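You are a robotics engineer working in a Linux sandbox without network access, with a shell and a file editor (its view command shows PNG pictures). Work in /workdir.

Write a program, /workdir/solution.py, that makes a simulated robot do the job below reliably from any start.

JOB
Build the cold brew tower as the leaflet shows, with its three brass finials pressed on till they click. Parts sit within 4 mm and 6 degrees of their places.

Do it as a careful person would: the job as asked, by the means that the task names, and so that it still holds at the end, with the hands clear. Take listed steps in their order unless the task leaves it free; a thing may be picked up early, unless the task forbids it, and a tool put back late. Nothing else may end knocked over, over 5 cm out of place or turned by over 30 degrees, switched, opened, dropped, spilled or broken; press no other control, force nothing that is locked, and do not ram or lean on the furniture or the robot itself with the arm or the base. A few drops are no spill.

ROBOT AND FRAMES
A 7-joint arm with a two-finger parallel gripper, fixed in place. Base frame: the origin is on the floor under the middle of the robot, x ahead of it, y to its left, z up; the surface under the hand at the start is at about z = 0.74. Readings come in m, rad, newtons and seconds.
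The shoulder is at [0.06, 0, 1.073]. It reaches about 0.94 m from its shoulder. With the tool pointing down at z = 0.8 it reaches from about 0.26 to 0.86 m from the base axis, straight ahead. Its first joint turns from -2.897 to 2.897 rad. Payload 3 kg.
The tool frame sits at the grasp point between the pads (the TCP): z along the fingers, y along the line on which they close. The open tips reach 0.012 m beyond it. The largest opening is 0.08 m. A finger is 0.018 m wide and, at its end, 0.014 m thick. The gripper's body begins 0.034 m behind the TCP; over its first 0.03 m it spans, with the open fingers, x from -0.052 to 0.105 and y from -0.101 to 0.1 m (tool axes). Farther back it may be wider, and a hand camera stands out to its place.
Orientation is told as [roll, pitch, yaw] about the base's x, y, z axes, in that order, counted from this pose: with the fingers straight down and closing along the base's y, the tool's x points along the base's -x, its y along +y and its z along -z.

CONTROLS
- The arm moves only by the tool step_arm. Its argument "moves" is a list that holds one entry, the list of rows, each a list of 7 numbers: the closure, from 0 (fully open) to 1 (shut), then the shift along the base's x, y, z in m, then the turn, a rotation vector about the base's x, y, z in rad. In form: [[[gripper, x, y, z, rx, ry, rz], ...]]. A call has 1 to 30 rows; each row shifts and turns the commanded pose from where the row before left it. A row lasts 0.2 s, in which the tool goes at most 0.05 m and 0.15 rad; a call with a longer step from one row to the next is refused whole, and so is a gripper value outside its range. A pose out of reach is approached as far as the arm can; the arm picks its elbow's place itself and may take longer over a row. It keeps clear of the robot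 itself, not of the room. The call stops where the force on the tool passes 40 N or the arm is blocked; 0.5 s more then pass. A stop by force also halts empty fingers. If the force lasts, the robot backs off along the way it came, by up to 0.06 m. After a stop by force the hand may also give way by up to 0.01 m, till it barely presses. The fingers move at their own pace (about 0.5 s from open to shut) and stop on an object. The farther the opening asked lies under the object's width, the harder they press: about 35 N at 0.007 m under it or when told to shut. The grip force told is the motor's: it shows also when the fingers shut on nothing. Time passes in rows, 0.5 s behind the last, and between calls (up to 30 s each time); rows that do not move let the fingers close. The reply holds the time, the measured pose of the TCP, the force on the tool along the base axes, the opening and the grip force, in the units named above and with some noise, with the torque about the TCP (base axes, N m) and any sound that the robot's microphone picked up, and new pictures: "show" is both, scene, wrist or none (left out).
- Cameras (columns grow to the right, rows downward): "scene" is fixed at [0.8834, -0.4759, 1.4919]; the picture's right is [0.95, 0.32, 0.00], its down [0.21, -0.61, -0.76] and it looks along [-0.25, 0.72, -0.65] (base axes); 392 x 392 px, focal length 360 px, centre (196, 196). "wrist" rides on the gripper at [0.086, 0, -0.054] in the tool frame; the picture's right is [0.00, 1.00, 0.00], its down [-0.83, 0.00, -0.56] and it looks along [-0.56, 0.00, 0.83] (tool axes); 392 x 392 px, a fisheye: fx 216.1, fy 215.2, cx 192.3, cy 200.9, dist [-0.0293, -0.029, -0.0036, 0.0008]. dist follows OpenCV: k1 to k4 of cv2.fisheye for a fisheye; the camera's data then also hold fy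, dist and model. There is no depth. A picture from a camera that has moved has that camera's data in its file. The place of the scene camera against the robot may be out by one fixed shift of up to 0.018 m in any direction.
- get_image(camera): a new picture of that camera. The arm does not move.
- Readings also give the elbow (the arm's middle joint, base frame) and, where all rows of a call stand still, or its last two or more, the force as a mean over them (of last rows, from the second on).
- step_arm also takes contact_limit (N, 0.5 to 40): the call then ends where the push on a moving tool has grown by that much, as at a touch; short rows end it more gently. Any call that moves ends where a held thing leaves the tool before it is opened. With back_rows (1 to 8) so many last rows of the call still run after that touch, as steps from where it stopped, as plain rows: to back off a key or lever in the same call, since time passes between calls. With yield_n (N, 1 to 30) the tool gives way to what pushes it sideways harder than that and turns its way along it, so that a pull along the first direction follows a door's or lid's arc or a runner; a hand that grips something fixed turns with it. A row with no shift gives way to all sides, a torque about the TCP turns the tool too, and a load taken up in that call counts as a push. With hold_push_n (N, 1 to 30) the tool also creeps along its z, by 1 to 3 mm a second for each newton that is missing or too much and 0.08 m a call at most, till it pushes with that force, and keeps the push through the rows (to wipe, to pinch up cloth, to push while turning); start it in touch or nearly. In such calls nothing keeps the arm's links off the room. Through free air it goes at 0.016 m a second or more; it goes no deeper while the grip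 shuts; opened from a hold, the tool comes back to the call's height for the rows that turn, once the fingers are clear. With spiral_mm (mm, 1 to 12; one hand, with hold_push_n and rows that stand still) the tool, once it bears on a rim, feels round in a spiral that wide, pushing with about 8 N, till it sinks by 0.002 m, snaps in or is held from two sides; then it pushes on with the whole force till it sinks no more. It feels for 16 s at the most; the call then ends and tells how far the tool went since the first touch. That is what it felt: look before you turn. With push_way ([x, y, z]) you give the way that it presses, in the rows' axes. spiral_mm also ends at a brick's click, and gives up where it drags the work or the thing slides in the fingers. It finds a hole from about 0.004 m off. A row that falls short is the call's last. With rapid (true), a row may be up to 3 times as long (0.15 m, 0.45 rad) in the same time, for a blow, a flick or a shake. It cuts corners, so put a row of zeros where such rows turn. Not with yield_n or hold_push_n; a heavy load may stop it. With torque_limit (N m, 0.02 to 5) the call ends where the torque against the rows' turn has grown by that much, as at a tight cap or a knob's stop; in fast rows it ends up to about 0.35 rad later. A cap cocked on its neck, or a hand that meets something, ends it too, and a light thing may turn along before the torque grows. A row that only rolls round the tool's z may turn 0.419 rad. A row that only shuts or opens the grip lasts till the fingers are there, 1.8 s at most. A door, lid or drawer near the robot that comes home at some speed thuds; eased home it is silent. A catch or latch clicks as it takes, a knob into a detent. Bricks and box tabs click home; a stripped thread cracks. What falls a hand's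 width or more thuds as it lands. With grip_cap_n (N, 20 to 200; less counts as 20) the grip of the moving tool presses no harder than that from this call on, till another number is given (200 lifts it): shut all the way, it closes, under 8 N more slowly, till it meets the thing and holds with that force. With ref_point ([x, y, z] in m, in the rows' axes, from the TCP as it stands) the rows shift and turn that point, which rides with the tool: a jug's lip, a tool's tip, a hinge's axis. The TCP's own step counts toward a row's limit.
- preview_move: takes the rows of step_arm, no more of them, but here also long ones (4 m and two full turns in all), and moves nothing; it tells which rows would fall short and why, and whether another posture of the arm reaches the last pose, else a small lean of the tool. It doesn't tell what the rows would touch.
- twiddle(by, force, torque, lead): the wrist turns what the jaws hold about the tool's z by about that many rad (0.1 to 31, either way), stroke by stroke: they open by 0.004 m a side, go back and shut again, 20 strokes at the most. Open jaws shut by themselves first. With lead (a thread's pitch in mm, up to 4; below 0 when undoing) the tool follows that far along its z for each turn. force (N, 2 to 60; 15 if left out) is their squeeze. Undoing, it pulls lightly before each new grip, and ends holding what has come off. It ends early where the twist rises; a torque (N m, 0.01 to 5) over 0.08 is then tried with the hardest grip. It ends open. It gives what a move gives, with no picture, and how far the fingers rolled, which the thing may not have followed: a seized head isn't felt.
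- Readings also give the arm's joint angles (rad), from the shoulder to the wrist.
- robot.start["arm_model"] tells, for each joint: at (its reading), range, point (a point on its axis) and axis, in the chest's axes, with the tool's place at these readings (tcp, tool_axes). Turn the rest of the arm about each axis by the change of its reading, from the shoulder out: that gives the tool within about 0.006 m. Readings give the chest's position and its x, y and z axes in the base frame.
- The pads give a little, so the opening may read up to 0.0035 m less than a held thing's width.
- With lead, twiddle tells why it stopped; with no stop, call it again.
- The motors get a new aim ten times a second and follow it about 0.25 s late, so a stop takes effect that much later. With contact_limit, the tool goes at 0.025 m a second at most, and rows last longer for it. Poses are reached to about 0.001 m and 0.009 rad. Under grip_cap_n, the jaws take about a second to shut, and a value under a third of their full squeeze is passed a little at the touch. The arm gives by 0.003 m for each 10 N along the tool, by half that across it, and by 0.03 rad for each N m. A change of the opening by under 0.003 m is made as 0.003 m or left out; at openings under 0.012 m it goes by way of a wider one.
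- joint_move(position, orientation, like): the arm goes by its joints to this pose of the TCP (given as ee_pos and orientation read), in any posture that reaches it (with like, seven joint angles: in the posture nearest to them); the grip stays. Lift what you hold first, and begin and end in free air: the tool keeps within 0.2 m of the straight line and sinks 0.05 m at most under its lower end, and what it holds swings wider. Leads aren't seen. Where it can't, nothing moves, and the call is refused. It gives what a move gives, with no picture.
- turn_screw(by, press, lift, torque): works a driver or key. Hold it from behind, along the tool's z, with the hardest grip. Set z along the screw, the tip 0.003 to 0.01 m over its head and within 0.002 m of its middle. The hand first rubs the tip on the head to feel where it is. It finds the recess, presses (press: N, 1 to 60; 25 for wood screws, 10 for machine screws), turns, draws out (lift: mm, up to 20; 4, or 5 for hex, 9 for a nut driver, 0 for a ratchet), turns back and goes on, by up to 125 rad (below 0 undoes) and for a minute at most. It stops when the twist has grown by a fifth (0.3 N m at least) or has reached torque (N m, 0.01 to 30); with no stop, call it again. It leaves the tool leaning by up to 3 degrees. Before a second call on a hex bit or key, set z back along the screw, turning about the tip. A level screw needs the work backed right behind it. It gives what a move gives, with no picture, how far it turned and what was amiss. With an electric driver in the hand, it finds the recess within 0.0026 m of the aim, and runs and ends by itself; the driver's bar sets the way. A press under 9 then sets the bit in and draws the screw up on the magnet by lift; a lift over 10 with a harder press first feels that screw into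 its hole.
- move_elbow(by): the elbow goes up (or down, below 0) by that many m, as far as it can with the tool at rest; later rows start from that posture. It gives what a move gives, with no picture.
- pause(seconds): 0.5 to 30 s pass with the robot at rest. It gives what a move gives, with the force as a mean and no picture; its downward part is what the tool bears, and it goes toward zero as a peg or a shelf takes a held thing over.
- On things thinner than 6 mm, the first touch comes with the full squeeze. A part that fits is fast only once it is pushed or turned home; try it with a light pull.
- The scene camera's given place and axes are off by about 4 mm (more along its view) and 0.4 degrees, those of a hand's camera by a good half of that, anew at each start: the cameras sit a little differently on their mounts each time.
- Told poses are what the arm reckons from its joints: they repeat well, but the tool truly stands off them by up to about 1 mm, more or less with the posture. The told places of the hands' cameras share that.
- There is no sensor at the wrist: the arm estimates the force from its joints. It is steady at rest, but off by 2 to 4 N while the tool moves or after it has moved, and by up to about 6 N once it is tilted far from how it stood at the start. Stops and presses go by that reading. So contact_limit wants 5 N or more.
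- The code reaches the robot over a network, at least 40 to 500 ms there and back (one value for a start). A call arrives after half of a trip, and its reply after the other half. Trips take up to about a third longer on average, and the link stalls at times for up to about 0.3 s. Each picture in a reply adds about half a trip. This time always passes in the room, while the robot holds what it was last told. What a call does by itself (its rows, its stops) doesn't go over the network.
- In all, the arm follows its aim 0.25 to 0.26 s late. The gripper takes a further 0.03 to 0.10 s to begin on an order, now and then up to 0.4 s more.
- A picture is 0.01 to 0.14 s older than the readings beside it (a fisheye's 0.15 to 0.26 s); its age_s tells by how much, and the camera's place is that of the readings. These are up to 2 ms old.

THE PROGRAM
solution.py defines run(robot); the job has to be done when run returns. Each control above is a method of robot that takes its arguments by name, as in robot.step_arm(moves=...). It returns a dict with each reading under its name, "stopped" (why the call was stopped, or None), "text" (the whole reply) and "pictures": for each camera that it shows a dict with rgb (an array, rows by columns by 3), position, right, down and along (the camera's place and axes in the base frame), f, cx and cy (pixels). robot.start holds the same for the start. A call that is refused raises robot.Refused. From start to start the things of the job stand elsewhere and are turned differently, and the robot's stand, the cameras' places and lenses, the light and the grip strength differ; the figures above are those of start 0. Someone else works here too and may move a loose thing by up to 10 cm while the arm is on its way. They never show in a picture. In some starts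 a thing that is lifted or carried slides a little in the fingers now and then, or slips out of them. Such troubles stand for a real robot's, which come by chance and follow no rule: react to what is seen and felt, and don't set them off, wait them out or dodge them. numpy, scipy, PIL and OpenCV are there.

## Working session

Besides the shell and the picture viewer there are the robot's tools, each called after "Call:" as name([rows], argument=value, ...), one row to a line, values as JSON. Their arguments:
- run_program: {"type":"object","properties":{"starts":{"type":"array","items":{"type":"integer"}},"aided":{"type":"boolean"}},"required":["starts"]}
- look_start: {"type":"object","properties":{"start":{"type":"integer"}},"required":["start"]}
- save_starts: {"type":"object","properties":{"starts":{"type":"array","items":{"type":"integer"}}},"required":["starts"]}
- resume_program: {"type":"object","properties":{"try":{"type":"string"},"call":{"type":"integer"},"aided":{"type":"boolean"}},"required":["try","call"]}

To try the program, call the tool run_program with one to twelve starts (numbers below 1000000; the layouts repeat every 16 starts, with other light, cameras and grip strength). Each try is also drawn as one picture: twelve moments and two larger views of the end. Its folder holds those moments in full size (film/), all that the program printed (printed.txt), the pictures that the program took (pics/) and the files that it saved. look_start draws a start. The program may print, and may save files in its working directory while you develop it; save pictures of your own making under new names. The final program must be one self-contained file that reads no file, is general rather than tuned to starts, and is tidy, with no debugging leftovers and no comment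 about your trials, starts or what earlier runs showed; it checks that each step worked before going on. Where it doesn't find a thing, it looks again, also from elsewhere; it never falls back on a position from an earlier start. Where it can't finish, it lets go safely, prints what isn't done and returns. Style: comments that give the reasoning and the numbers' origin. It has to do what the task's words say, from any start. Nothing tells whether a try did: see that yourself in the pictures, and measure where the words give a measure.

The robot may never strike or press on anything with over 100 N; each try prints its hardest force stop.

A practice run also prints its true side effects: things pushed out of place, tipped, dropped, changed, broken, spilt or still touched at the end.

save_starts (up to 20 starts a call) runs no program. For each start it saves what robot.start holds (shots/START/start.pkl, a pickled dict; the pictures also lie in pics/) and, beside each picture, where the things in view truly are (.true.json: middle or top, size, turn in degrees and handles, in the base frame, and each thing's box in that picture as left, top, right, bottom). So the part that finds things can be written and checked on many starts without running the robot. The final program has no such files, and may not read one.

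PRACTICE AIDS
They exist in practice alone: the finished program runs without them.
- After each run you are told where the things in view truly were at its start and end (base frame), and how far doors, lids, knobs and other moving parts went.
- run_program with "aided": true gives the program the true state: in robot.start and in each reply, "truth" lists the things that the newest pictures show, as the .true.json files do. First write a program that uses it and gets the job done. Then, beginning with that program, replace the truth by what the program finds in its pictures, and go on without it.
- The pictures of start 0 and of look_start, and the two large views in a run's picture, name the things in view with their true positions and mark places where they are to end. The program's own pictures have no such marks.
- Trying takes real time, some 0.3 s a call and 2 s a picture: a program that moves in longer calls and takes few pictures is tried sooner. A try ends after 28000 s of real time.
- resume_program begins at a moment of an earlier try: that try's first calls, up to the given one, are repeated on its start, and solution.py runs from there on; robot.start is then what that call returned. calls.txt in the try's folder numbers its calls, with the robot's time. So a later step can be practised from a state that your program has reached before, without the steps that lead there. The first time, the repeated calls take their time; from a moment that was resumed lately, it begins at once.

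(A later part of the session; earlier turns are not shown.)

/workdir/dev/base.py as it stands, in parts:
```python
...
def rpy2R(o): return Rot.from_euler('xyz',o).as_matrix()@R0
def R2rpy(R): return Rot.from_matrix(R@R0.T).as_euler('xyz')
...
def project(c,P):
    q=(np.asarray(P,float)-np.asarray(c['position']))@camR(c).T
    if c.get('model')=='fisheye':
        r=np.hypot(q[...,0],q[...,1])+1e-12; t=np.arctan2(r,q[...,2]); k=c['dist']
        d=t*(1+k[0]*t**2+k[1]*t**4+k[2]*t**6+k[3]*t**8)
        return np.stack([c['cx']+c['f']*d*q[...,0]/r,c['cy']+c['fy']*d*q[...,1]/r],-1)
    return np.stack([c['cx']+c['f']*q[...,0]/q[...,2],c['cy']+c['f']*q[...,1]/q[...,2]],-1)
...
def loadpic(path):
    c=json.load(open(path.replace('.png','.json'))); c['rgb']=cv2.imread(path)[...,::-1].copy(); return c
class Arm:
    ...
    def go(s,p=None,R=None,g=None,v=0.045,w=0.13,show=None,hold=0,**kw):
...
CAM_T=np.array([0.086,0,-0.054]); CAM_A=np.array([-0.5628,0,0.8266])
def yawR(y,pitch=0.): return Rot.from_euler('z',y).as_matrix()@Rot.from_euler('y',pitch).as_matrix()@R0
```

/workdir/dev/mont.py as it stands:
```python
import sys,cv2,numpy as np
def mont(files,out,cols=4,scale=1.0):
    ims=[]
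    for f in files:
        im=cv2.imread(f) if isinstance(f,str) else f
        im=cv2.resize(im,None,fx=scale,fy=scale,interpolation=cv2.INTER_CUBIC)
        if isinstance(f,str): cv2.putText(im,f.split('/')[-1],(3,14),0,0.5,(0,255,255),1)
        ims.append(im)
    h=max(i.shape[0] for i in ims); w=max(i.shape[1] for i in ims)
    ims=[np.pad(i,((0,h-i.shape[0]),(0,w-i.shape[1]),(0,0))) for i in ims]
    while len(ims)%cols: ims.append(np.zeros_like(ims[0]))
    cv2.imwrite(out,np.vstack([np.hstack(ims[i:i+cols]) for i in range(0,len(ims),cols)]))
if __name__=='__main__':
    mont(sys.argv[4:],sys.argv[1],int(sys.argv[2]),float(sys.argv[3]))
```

View /workdir/v/a.png

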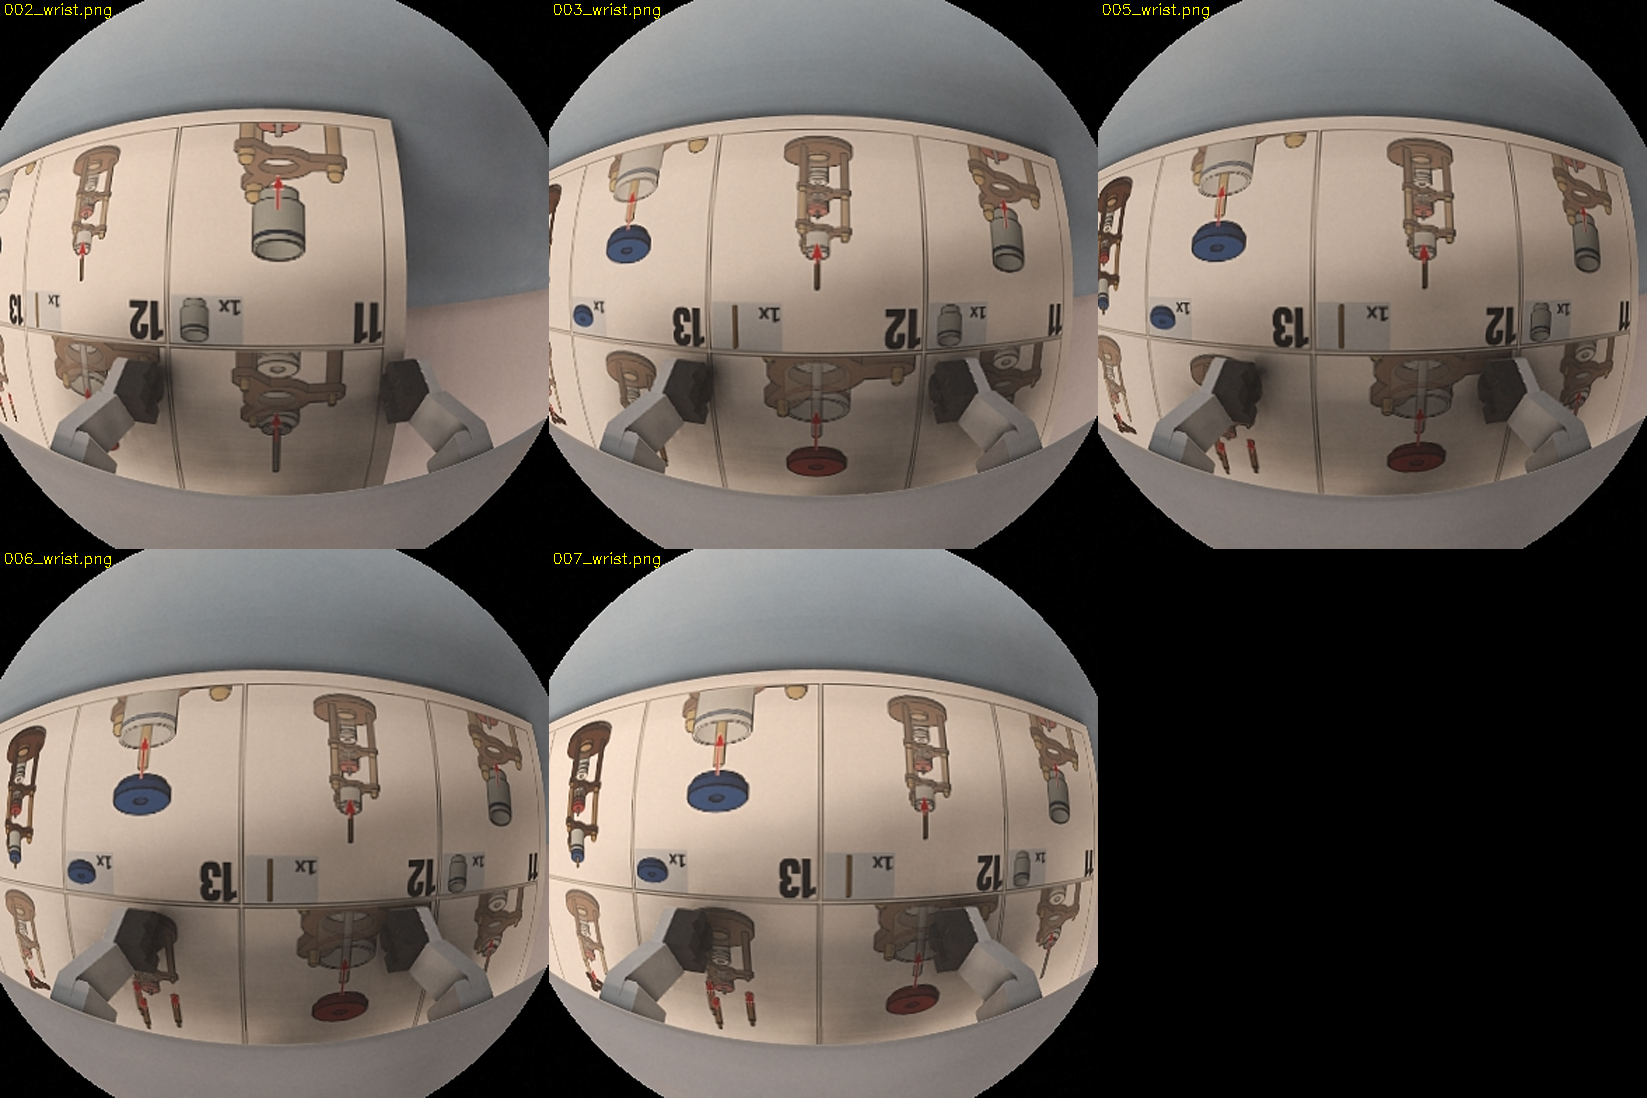

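View /workdir/v/b.png

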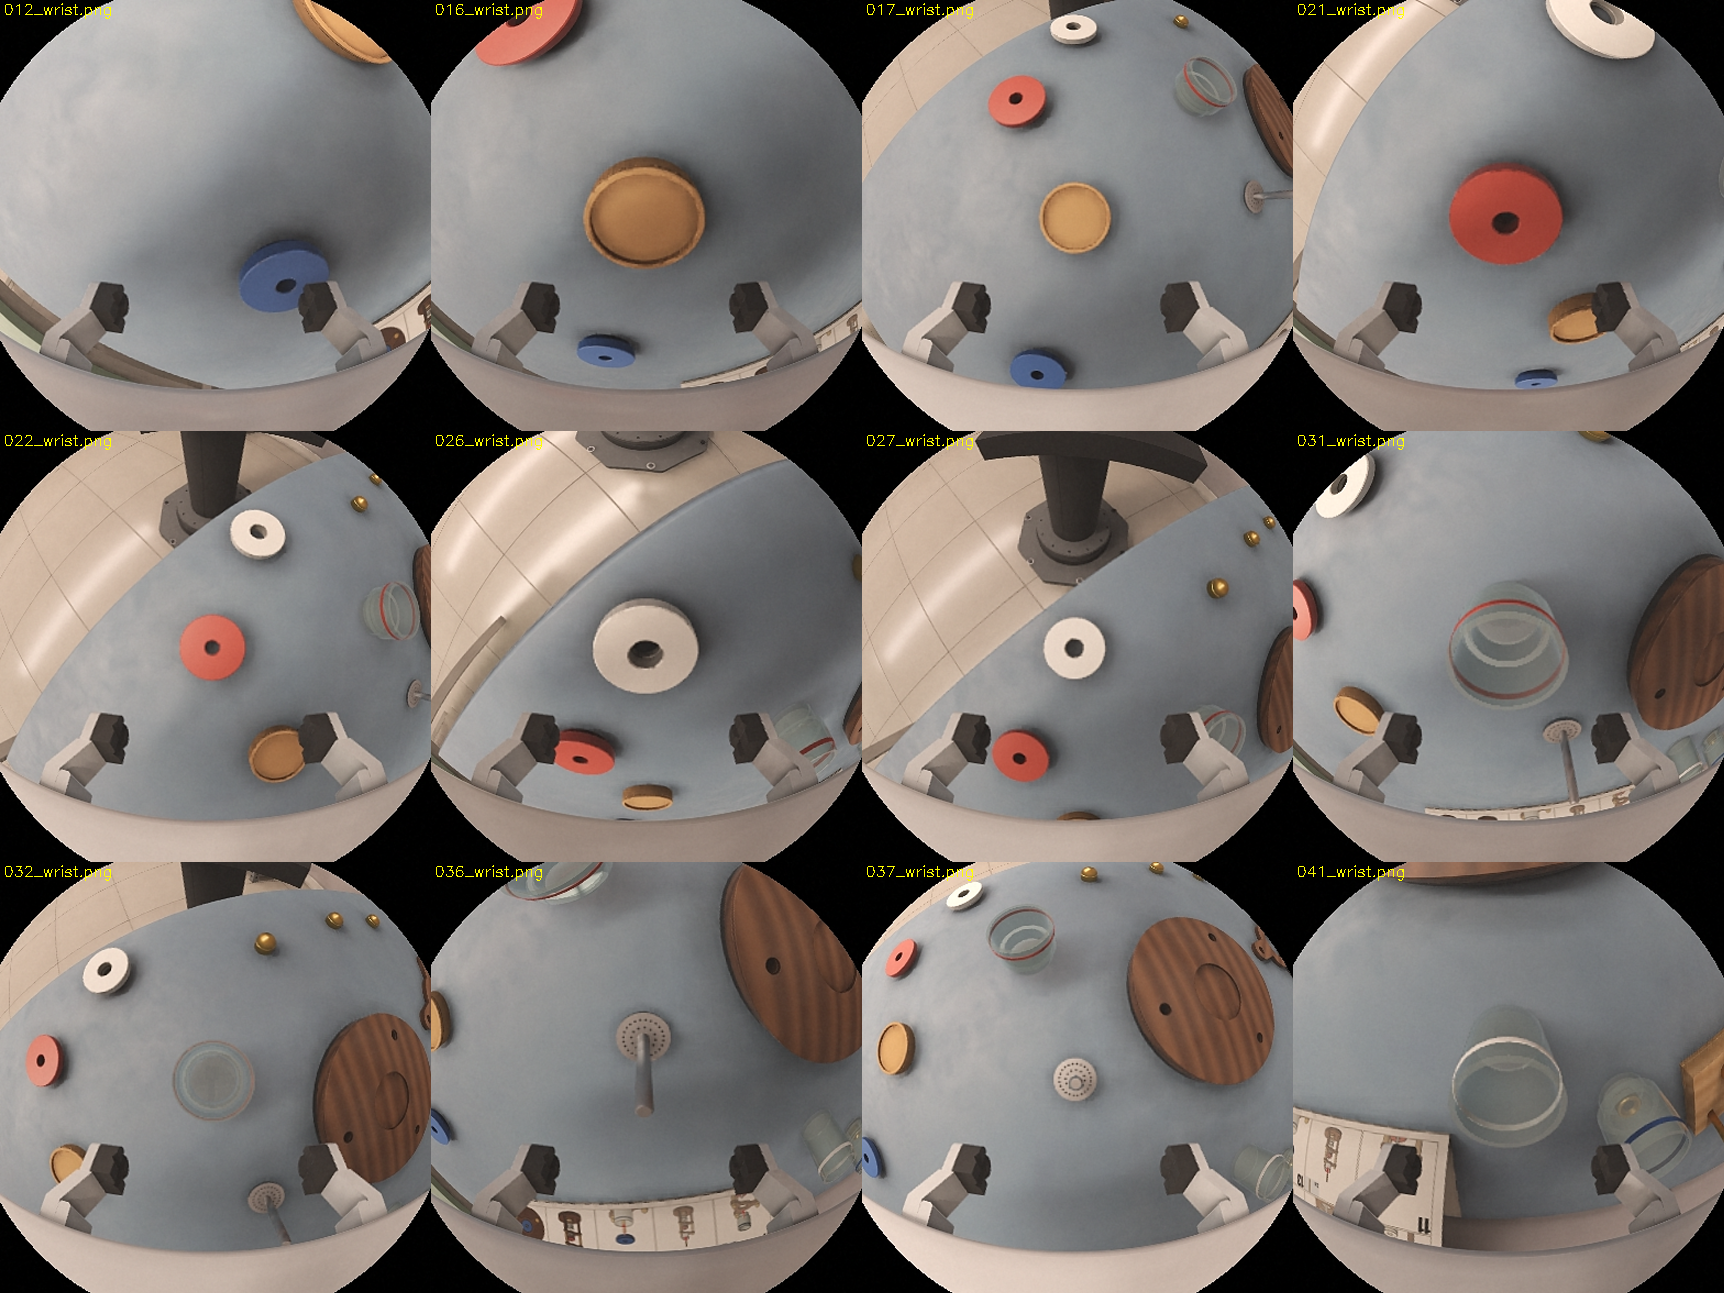

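View /workdir/v/c.png

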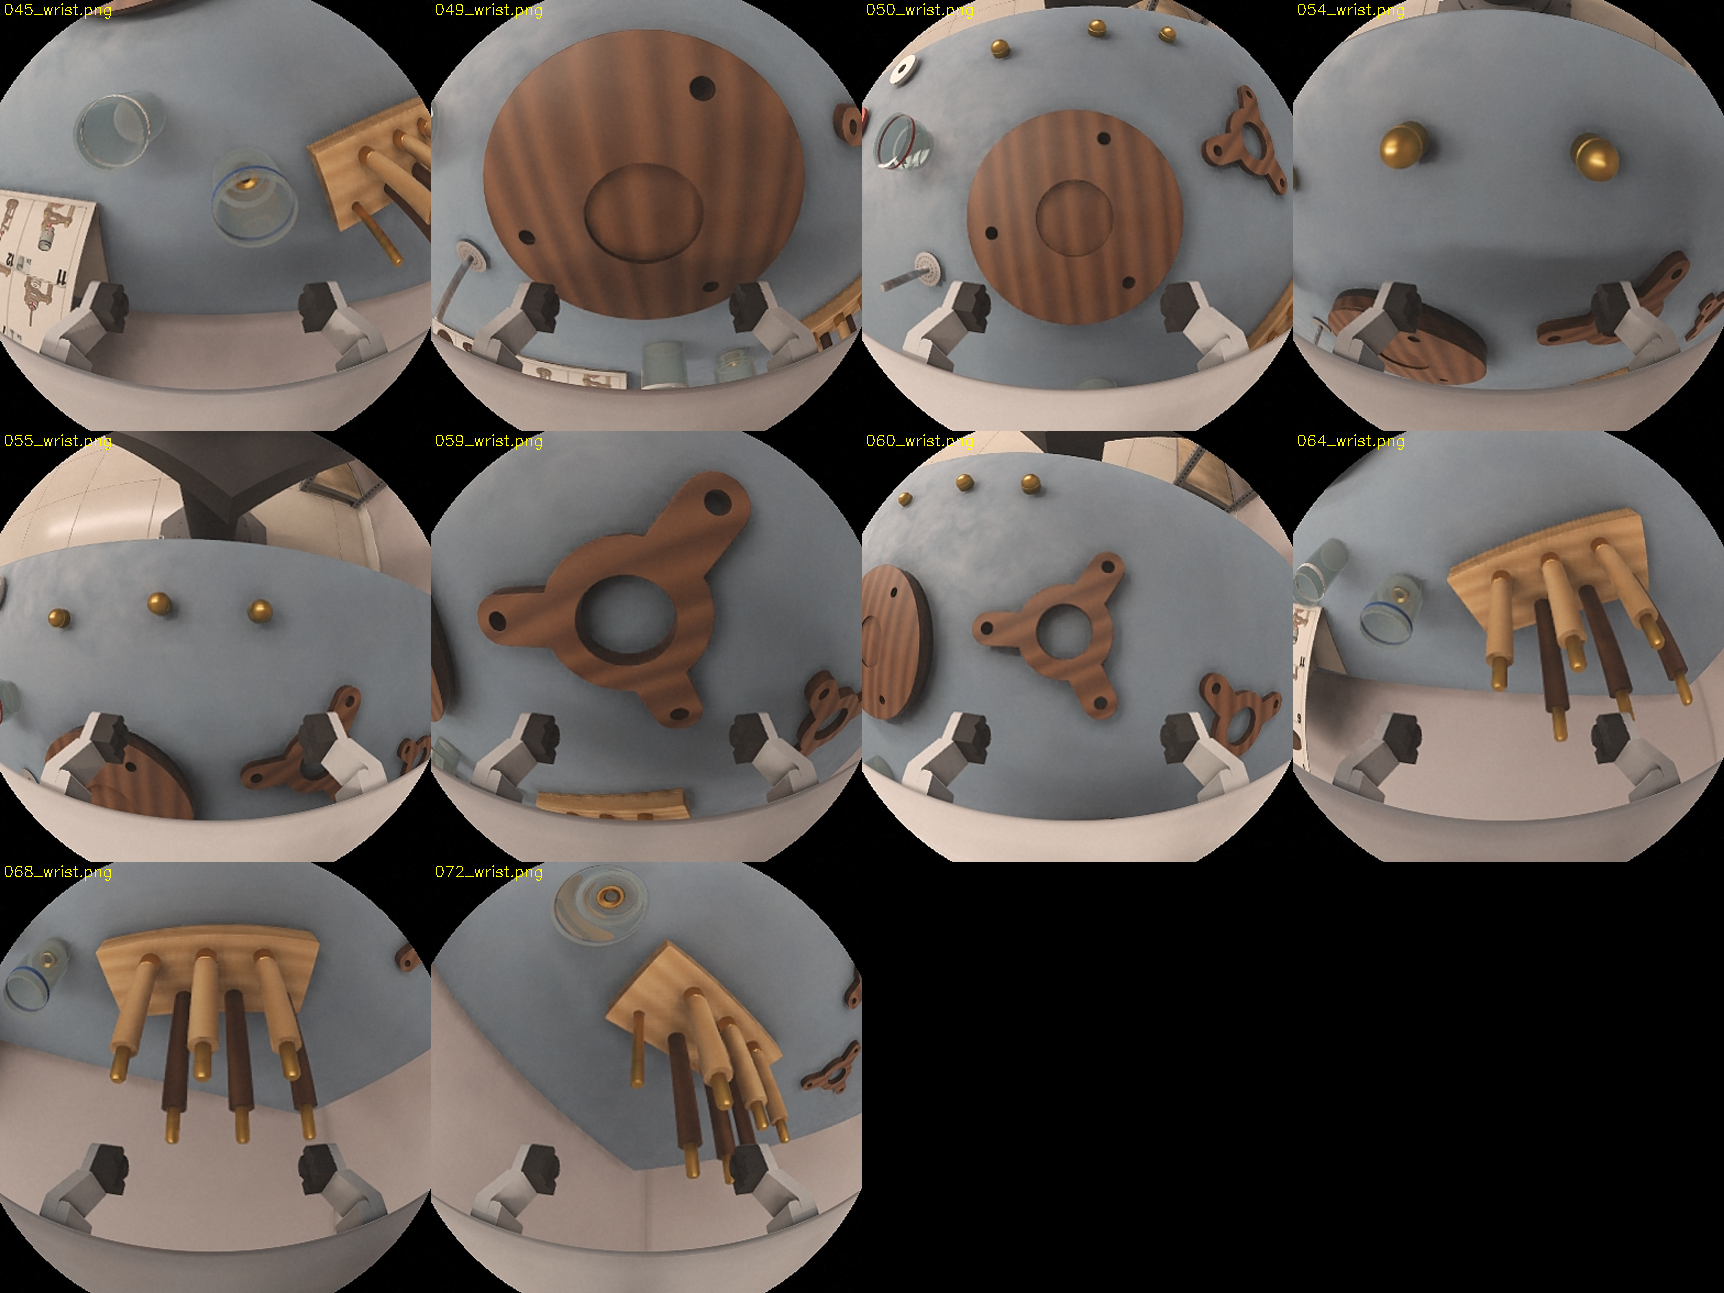

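```bash
cd /workdir
cat runs/005_start4/calls.txt | head -5; ls runs/005_start4/pics | head -8; python3 -c "
import json,glob,numpy as np
names={}
for s in range(16):
    seen={}
    for c in ['scene','wrist']:
        for th in json.load(open(f'shots/{s}/pics/000_{c}.true.json'))['things']:
            seen[(th['name'],tuple(th['centre']))]=th
    for (n,c),th in seen.items(): names.setdefault(n,[]).append((np.hypot(c[0]-0.06,c[1]),np.degrees(np.arctan2(c[1],c[0]-0.06)),tuple(th['size']),tuple(th['foot_top_z'])))
for n,v in names.items():
    r=[x[0] for x in v]; a=[x[1] for x in v]
    print(n,len(v),'r %.2f-%.2f'%(min(r),max(r)),'ang %.0f-%.0f'%(min(a),max(a)),set(x[2] for x in v),set(x[3] for x in v))
"; python3 -c "
import cv2,numpy as np
im=cv2.imread('runs/005_start4/pics/016_wrist.png'); a=cv2.resize(im[240:340,40:140],None,fx=5,fy=5,interpolation=cv2.INTER_CUBIC)
a=np.clip((a/255.)**0.6*255,0,255).astype(np.uint8)
im=cv2.imread('runs/005_start4/pics/054_wrist.png'); b=cv2.resize(im[90:190,60:160],None,fx=5,fy=5,interpolation=cv2.INTER_CUBIC)
im=cv2.imread('runs/005_start4/pics/072_wrist.png'); c=cv2.resize(im[0:100,105:205],None,fx=5,fy=5,interpolation=cv2.INTER_CUBIC)
cv2.imwrite('v/a.png',np.hstack([a,b,c]))"
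```

```text
1 2.4 s step_arm
2 4.4 s step_arm
3 6.2 s step_arm
4 7.2 s step_arm
5 8.5 s step_arm
000_scene.json
000_scene.png
000_wrist.json
000_wrist.png
002_wrist.json
002_wrist.png
003_wrist.json
003_wrist.png
round tower base 16 r 0.53-0.67 ang 23-55 {(0.18, 0.18, 0.026)} {(0.74, 0.766)}
long walnut post 48 r 0.71-0.87 ang 47-75 {(0.019, 0.019, 0.162)} {(0.748, 0.91)}
short beech post 48 r 0.66-0.82 ang 43-74 {(0.019, 0.019, 0.122)} {(0.764, 0.886)}
three-armed shelf 32 r 0.42-0.89 ang 44-92 {(0.148, 0.132, 0.012)} {(0.74, 0.752)}
cork coaster 16 r 0.38-0.74 ang -11-36 {(0.058, 0.058, 0.016)} {(0.74, 0.756)}
straight glass carafe 16 r 0.42-0.88 ang -8-43 {(0.05, 0.05, 0.072)} {(0.74, 0.812)}
white drip lid 16 r 0.34-0.75 ang -12-38 {(0.05, 0.05, 0.016)} {(0.74, 0.756)}
short grounds glass 16 r 0.44-0.81 ang -12-32 {(0.054, 0.054, 0.056)} {(0.74, 0.796)}
stemmed steel filter 16 r 0.52-0.88 ang -5-41 {(0.037, 0.037, 0.08)} {(0.74, 0.82)}
red shower lid 16 r 0.36-0.81 ang -12-34 {(0.054, 0.054, 0.016)} {(0.74, 0.756)}
tall water glass 16 r 0.50-0.85 ang -4-51 {(0.058, 0.058, 0.075)} {(0.74, 0.815)}
```

View /workdir/v/a.png

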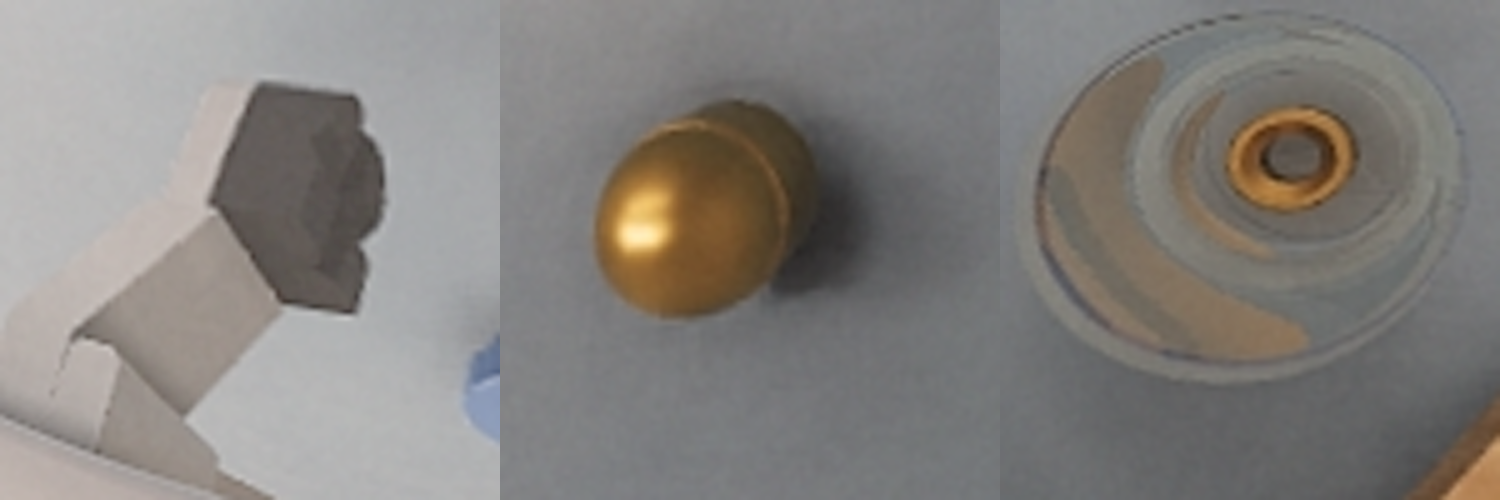

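```bash
cd /workdir; cat > dev/e1.py <<'EOF'
def run(robot):
    a=Arm(robot)
    c=robot.start['pictures']['scene']
    C=np.array(c['position']); al=np.array(c['along']); print(C,al)
    h=np.array([al[0],al[1],0]); h/=np.linalg.norm(h); az=np.arctan2(h[1],h[0])
    p=C+0.5*(al*np.cos(0.33)-np.array(c['down'])*np.sin(0.33))+[0,0,-0.07]
    print(p)
    a.go([0.5,0.2,1.15]); a.go(p)
    j1=np.arctan2(p[1],p[0]-0.06)
    for y in [az-np.pi,az-np.pi*3/4,az-np.pi/2,az-np.pi/4,az,az+np.pi/4,az+np.pi/2]:
        while True:
            cur=R2rpy(a.R)[2]; 
            break
        if y-j1<-2.05 or y-j1>3.6: continue
        for k in np.linspace(0,1,4)[1:]:
            y0=getattr(a,'y',0.); a.go(p,yawR(y0+(y-y0)*k))
        a.y=y
        r=a.go(p,hold=2,show='scene'); print(r['ee_pos'],r['orientation'],r['joint angles'])
    # tilted so that the camera looks at the hand level on
    el=np.arcsin(-(p+[0,0,0.07]-C)[2]/np.linalg.norm(p+[0,0,0.07]-C))
    ax=np.cross([0,0,1],h)
    for y in [az+np.pi/2,az,az-np.pi/2,az-np.pi]:
        if y-j1<-2.05 or y-j1>3.6: continue
        R=Rot.from_rotvec(ax*el).as_matrix()@yawR(y)
        a.go(p,R); r=a.go(p,hold=2,show='scene'); print(r['ee_pos'],r['orientation'],r['joint angles'])
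EOF
cat dev/base.py dev/e1.py > solution.py
```

```text
(no output)
```

Call:
run_program(starts=[14])

```text
start 14: the program ran to its end; ended at 61 s after 38 calls; force stops 0; side effects: none; picture: runs/006_start14/film.png
truly, at the start (base frame, m): round tower base middle [0.485, 0.369, 0.753], turned -46.0 degrees; long walnut post middle [0.41, 0.713, 0.829], turned -57.0 degrees; short beech post middle [0.381, 0.665, 0.825], turned -57.0 degrees; long walnut post middle [0.437, 0.67, 0.829], turned -57.0 degrees; short beech post middle [0.408, 0.622, 0.825], turned -57.0 degrees; long walnut post middle [0.464, 0.628, 0.829], turned -57.0 degrees; short beech post middle [0.435, 0.58, 0.825], turned -57.0 degrees; three-armed shelf middle [0.321, 0.513, 0.746], turned -134.0 degrees; three-armed shelf middle [0.195, 0.732, 0.746], turned 39.0 degrees; cork coaster middle [0.493, 0.148, 0.748], turned 60.0 degrees; straight glass carafe middle [0.576, 0.219, 0.776], turned 113.0 degrees; white drip lid middle [0.677, -0.048, 0.748], turned 84.0 degrees; short grounds glass middle [0.733, 0.425, 0.768], turned 154.0 degrees; stemmed steel filter middle [0.66, 0.078, 0.78], turned 11.0 degrees; red shower lid middle [0.773, 0.206, 0.748], turned 164.0 degrees; tall water glass middle [0.628, 0.47, 0.777], turned 140.0 degrees
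truly, at the end (base frame, m): round tower base middle [0.485, 0.369, 0.753], turned -46.0 degrees; long walnut post middle [0.41, 0.713, 0.829], turned -57.0 degrees; short beech post middle [0.381, 0.665, 0.825], turned -57.0 degrees; long walnut post middle [0.437, 0.67, 0.829], turned -57.0 degrees; short beech post middle [0.408, 0.622, 0.825], turned -57.0 degrees; long walnut post middle [0.464, 0.628, 0.829], turned -57.0 degrees; short beech post middle [0.435, 0.58, 0.825], turned -57.0 degrees; three-armed shelf middle [0.321, 0.513, 0.746], turned -134.0 degrees; three-armed shelf middle [0.195, 0.732, 0.746], turned 39.0 degrees; cork coaster middle [0.493, 0.148, 0.748], turned 60.0 degrees; straight glass carafe middle [0.576, 0.219, 0.776], turned 113.0 degrees; white drip lid middle [0.677, -0.048, 0.748], turned 84.0 degrees; short grounds glass middle [0.733, 0.425, 0.768], turned 154.0 degrees; stemmed steel filter middle [0.66, 0.078, 0.78], turned 11.0 degrees; red shower lid middle [0.773, 0.206, 0.748], turned 164.0 degrees; tall water glass middle [0.628, 0.47, 0.777], turned 140.0 degrees
[ 0.6791 -0.4287  1.4345] [-0.085   0.7538 -0.6516]
[0.62706563 0.03277229 1.17918893]
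[0.6272, 0.0338, 1.1786] [0.0, -0.005, -1.457] [0.532, 0.017, -0.475, 1.772, 0.003, 1.354, 1.515]
[0.6272, 0.0337, 1.1785] [0.0, -0.003, -0.672] [0.51, 0.016, -0.452, 1.775, 0.005, 1.351, 0.728]
[0.6271, 0.0333, 1.1785] [0.0, -0.002, 0.115] [0.487, 0.016, -0.431, 1.775, 0.007, 1.351, -0.063]
[0.627, 0.0336, 1.1788] [0.002, -0.002, 0.895] [0.466, 0.017, -0.41, 1.772, 0.009, 1.354, -0.841]
[0.6269, 0.0338, 1.1789] [0.002, -0.001, 1.683] [0.445, 0.017, -0.389, 1.77, 0.009, 1.358, -1.628]
[0.6269, 0.0334, 1.1785] [0.002, -0.002, 2.466] [0.424, 0.017, -0.368, 1.772, 0.005, 1.358, -2.412]
[0.6269, 0.033, 1.1784] [0.002, -0.002, -3.026] [0.405, 0.016, -0.349, 1.773, 0.003, 1.354, -3.203]
[0.6277, 0.0336, 1.1786] [0.382, -0.002, -3.032] [0.466, 0.024, -0.286, 1.787, -0.382, 1.375, -2.988]
[0.6269, 0.0334, 1.1782] [0.0, 0.382, 1.686] [0.454, 0.021, -0.272, 1.794, -0.384, 1.37, -1.421]
[0.6275, 0.0333, 1.1785] [-0.377, -0.002, 0.117] [0.442, 0.019, -0.262, 1.792, -0.38, 1.367, 0.148]
[0.6274, 0.0333, 1.1786] [0.0, -0.384, -1.456] [0.431, 0.021, -0.251, 1.792, -0.386, 1.37, 1.723]
```

```bash
cd /workdir; python3 -c "
import sys,glob; sys.path.insert(0,'dev')
from base import *; from mont import mont
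fs=sorted(glob.glob('runs/006_start14/pics/*scene.png'))[1:]
ims=[]
for f in fs[:7]:
    ims.append(cv2.imread(f)[0:190,100:290])
mont(ims,'v/a.png',4,2)
# metric views
ors=[[0.382, -0.002, -3.032],[0.0, 0.382, 1.686],[-0.377, -0.002, 0.117],[0.0, -0.384, -1.456]]
p=np.array([0.6274,0.0334,1.1785]); ims=[]
for f,o in zip(fs[7:],ors):
    c=loadpic(f); R=rpy2R(o); d=p-c['position']; dl=R.T@d
    ax=1 if abs(dl[0])>abs(dl[1]) else 0
    u,v=np.meshgrid(np.arange(-130,130,0.5),np.arange(-200,30,0.5))
    P=p+(u[...,None]*R[:,ax]+v[...,None]*R[:,2])/1000
    uv=project(c,P).astype(np.float32); im=cv2.remap(c['rgb'][...,::-1],uv[...,0]-.5,uv[...,1]-.5,cv2.INTER_CUBIC)
    for k in range(-120,130,20): cv2.line(im,((k+130)*2,440),((k+130)*2,459),(0,255,255),1); cv2.putText(im,str(k),((k+130)*2-10,438),0,0.33,(0,255,255))
    for k in range(-200,30,20): cv2.line(im,(0,(k+200)*2),(12,(k+200)*2),(0,255,255),1); cv2.putText(im,str(k),(14,(k+200)*2+4),0,0.33,(0,255,255))
    cv2.putText(im,'xy'[ax]+' dist %.2f'%dl[1-ax],(200,12),0,0.5,(0,255,255))
    ims.append(im)
mont(ims,'v/b.png',2,1.4)
"
```

```text
(no output)
```

View /workdir/v/a.png

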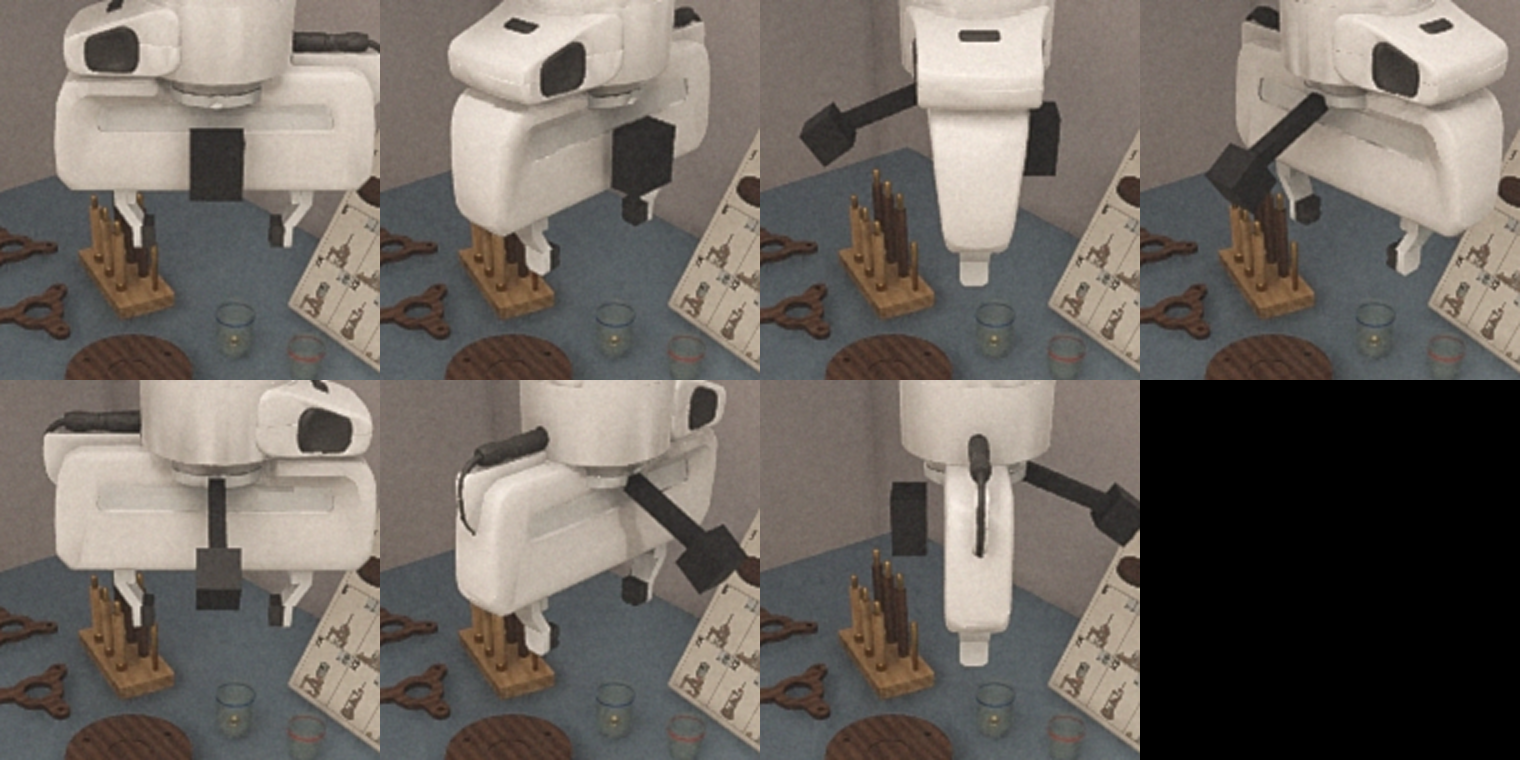

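View /workdir/v/b.png

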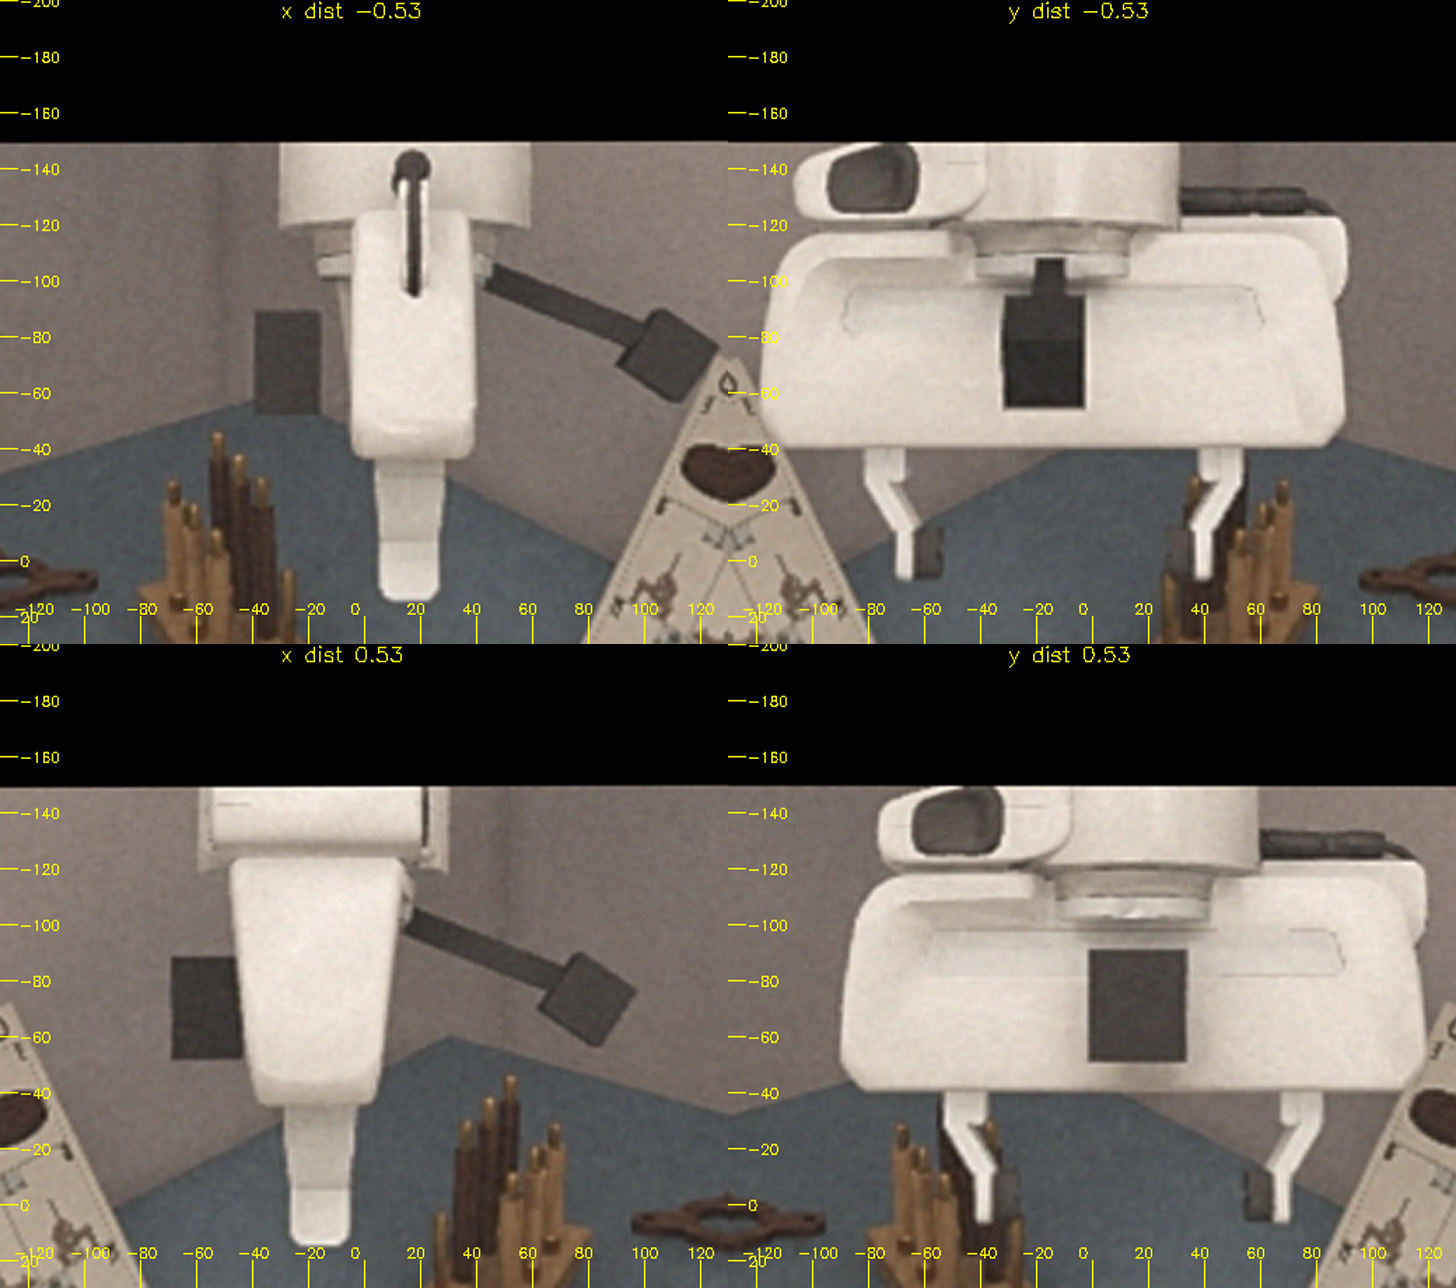

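```bash
cd /workdir
cat > dev/e1.py <<'EOF'
def camgo(a,T,yaw,pitch,d):
    R=yawR(yaw,pitch); cam=np.array(T)-d*(R@CAM_A); p=cam-R@CAM_T
    y0=a.y
    n=int(abs(yaw-y0)/1.5)+1; p0=a.p.copy()
    for k in range(1,n): a.go(p0+(p-p0)*k/n,yawR(y0+(yaw-y0)*k/n,pitch))
    a.y=yaw
    r=a.go(p,R,hold=1,show='wrist'); return r
def run(robot):
    a=Arm(robot); a.y=0
    b=[t for t in robot.start['truth'] if 'base' in t['name']][0]['centre']
    az=np.arctan2(b[1],b[0]-0.06); rb=np.hypot(b[0]-0.06,b[1])
    seq=[-50,-25,0,25,50]
    if robot.start['joint angles'][0]>az: seq=seq[::-1]
    log=[]
    for k in seq:
        y=az+np.radians(k); T=[0.06+0.66*np.cos(y),0.66*np.sin(y),0.74]
        r=camgo(a,T,y,0.12,0.36); log.append((r['ee_pos'],r['joint angles']))
    for dy,pitch,d in [(-1.6,0,0.25),(0,0,0.25),(0,0,0.15),(0,0.5,0.17),(1.6,0,0.25),(3.0,0,0.25),(3.0,0,0.15)]:
        r=camgo(a,[b[0],b[1],0.766],az+dy,pitch,d) if d>0.2 or dy==0 or 1 else None
        log.append((r['ee_pos'],r['joint angles']))
    json.dump(log,open('log.json','w'))
EOF
cat dev/base.py dev/e1.py > solution.py
```

```text
(no output)
```

Call:
run_program(starts=[0,2,11], aided=true)

```text
start 0: the program ran to its end; ended at 38 s after 14 calls; force stops 0; side effects: none; picture: runs/007_start0/film.png
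truly, at the start (base frame, m): round tower base middle [0.605, 0.228, 0.753], turned -60.0 degrees; long walnut post middle [0.5, 0.581, 0.829], turned -7.0 degrees; short beech post middle [0.518, 0.528, 0.825], turned -7.0 degrees; long walnut post middle [0.55, 0.574, 0.829], turned -7.0 degrees; short beech post middle [0.568, 0.521, 0.825], turned -7.0 degrees; long walnut post middle [0.599, 0.568, 0.829], turned -7.0 degrees; short beech post middle [0.618, 0.515, 0.825], turned -7.0 degrees; three-armed shelf middle [0.415, 0.35, 0.746], turned -26.0 degrees; three-armed shelf middle [0.219, 0.493, 0.746], turned 25.0 degrees; cork coaster middle [0.483, 0.075, 0.748], turned 148.0 degrees; straight glass carafe middle [0.815, 0.061, 0.776], turned 33.0 degrees; white drip lid middle [0.61, -0.087, 0.748], turned 27.0 degrees; short grounds glass middle [0.697, -0.054, 0.768], turned -25.0 degrees; stemmed steel filter middle [0.941, 0.035, 0.78], turned -149.0 degrees; red shower lid middle [0.75, 0.127, 0.748], turned 10.0 degrees; tall water glass middle [0.815, -0.056, 0.777], turned 59.0 degrees
truly, at the end (base frame, m): round tower base middle [0.605, 0.228, 0.753], turned -60.0 degrees; short beech post middle [0.518, 0.528, 0.825], turned -7.0 degrees; long walnut post middle [0.55, 0.574, 0.829], turned -7.0 degrees; short beech post middle [0.568, 0.521, 0.825], turned -7.0 degrees; long walnut post middle [0.599, 0.568, 0.829], turned -7.0 degrees; short beech post middle [0.618, 0.515, 0.825], turned -7.0 degrees; three-armed shelf middle [0.415, 0.35, 0.746], turned -26.0 degrees; three-armed shelf middle [0.219, 0.493, 0.746], turned 25.0 degrees; cork coaster middle [0.483, 0.075, 0.748], turned 148.0 degrees; straight glass carafe middle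 [0.815, 0.061, 0.776], turned 33.0 degrees; white drip lid middle [0.61, -0.087, 0.748], turned 27.0 degrees; short grounds glass middle [0.697, -0.054, 0.768], turned -25.0 degrees; stemmed steel filter middle [0.941, 0.035, 0.78], turned -149.0 degrees; red shower lid middle [0.75, 0.127, 0.748], turned 10.0 degrees; tall water glass middle [0.815, -0.056, 0.777], turned 59.0 degrees; brass valve needle middle [0.649, 0.561, 0.798], turned -7.0 degrees

start 2: the program ran to its end; ended at 34 s after 14 calls; force stops 0; side effects: none; picture: runs/007_start2/film.png
truly, at the start (base frame, m): round tower base middle [0.519, 0.288, 0.753], turned -54.0 degrees; long walnut post middle [0.538, 0.714, 0.829], turned -63.0 degrees; short beech post middle [0.505, 0.669, 0.825], turned -63.0 degrees; long walnut post middle [0.561, 0.67, 0.829], turned -63.0 degrees; short beech post middle [0.527, 0.625, 0.825], turned -63.0 degrees; long walnut post middle [0.583, 0.625, 0.829], turned -63.0 degrees; short beech post middle [0.55, 0.58, 0.825], turned -63.0 degrees; three-armed shelf middle [0.34, 0.452, 0.746], turned -51.0 degrees; three-armed shelf middle [0.154, 0.63, 0.746], turned 90.0 degrees; cork coaster middle [0.617, 0.089, 0.748], turned -31.0 degrees; straight glass carafe middle [0.743, 0.229, 0.776], turned 93.0 degrees; white drip lid middle [0.725, -0.008, 0.748], turned -163.0 degrees; short grounds glass middle [0.536, 0.045, 0.768], turned -50.0 degrees; stemmed steel filter middle [0.591, -0.047, 0.78], turned -123.0 degrees; red shower lid middle [0.442, 0.095, 0.748], turned -20.0 degrees; tall water glass middle [0.887, 0.202, 0.777], turned -87.0 degrees
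truly, at the end (base frame, m): round tower base middle [0.519, 0.288, 0.753], turned -54.0 degrees; long walnut post middle [0.538, 0.714, 0.829], turned -63.0 degrees; long walnut post middle [0.561, 0.67, 0.829], turned -63.0 degrees; long walnut post middle [0.583, 0.625, 0.829], turned -63.0 degrees; short beech post middle [0.55, 0.58, 0.825], turned -63.0 degrees; three-armed shelf middle [0.34, 0.452, 0.746], turned -51.0 degrees; three-armed shelf middle [0.154, 0.63, 0.746], turned 90.0 degrees; cork coaster middle [0.617, 0.089, 0.748], turned -31.0 degrees; straight glass carafe middle [0.743, 0.229, 0.776], turned 93.0 degrees; white drip lid middle [0.725, -0.008, 0.748], turned -163.0 degrees; short grounds glass middle [0.536, 0.045, 0.768], turned -50.0 degrees; stemmed steel filter middle [0.591, -0.047, 0.78], turned -123.0 degrees; red shower lid middle [0.442, 0.095, 0.748], turned -20.0 degrees; tall water glass middle [0.887, 0.202, 0.777], turned -87.0 degrees; brass valve needle middle [0.606, 0.58, 0.798], turned -63.0 degrees; blue water lid middle [0.636, 0.413, 0.748], turned 79.0 degrees

start 11: the program ran to its end; ended at 31 s after 14 calls; force stops 0; side effects: none; picture: runs/007_start11/film.png
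truly, at the start (base frame, m): round tower base middle [0.574, 0.276, 0.753], turned -49.0 degrees; long walnut post middle [0.453, 0.641, 0.829], turned -52.0 degrees; short beech post middle [0.429, 0.59, 0.825], turned -52.0 degrees; long walnut post middle [0.484, 0.601, 0.829], turned -52.0 degrees; short beech post middle [0.46, 0.551, 0.825], turned -52.0 degrees; long walnut post middle [0.515, 0.562, 0.829], turned -52.0 degrees; short beech post middle [0.491, 0.511, 0.825], turned -52.0 degrees; three-armed shelf middle [0.629, 0.68, 0.746], turned -10.0 degrees; three-armed shelf middle [0.315, 0.435, 0.746], turned 129.0 degrees; cork coaster middle [0.721, -0.061, 0.748], turned -39.0 degrees; straight glass carafe middle [0.944, -0.031, 0.776], turned 25.0 degrees; white drip lid middle [0.775, -0.155, 0.748], turned -121.0 degrees; short grounds glass middle [0.848, 0.105, 0.768], turned -135.0 degrees; stemmed steel filter middle [0.782, 0.039, 0.78], turned -86.0 degrees; red shower lid middle [0.864, -0.127, 0.748], turned 165.0 degrees; tall water glass middle [0.767, 0.192, 0.777], turned 106.0 degrees
truly, at the end (base frame, m): round tower base middle [0.574, 0.276, 0.753], turned -49.0 degrees; short beech post middle [0.491, 0.511, 0.825], turned -52.0 degrees; three-armed shelf middle [0.629, 0.68, 0.746], turned -10.0 degrees; three-armed shelf middle [0.315, 0.435, 0.746], turned 129.0 degrees; cork coaster middle [0.721, -0.061, 0.748], turned -39.0 degrees; straight glass carafe middle [0.944, -0.031, 0.776], turned 25.0 degrees; white drip lid middle [0.775, -0.155, 0.748], turned -121.0 degrees; short grounds glass middle [0.848, 0.105, 0.768], turned -135.0 degrees; stemmed steel filter middle [0.782, 0.039, 0.78], turned -86.0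 degrees; red shower lid middle [0.864, -0.127, 0.748], turned 165.0 degrees; tall water glass middle [0.767, 0.192, 0.777], turned 106.0 degrees; brass valve needle middle [0.546, 0.523, 0.798], turned -52.0 degrees; blue water lid middle [0.734, 0.406, 0.748], turned -61.0 degrees; brass finial middle [0.413, 0.216, 0.752], turned 154.0 degrees; brass finial middle [0.604, 0.012, 0.752], turned -51.0 degrees; brass finial middle [0.669, 0.074, 0.752], turned 73.0 degrees
```

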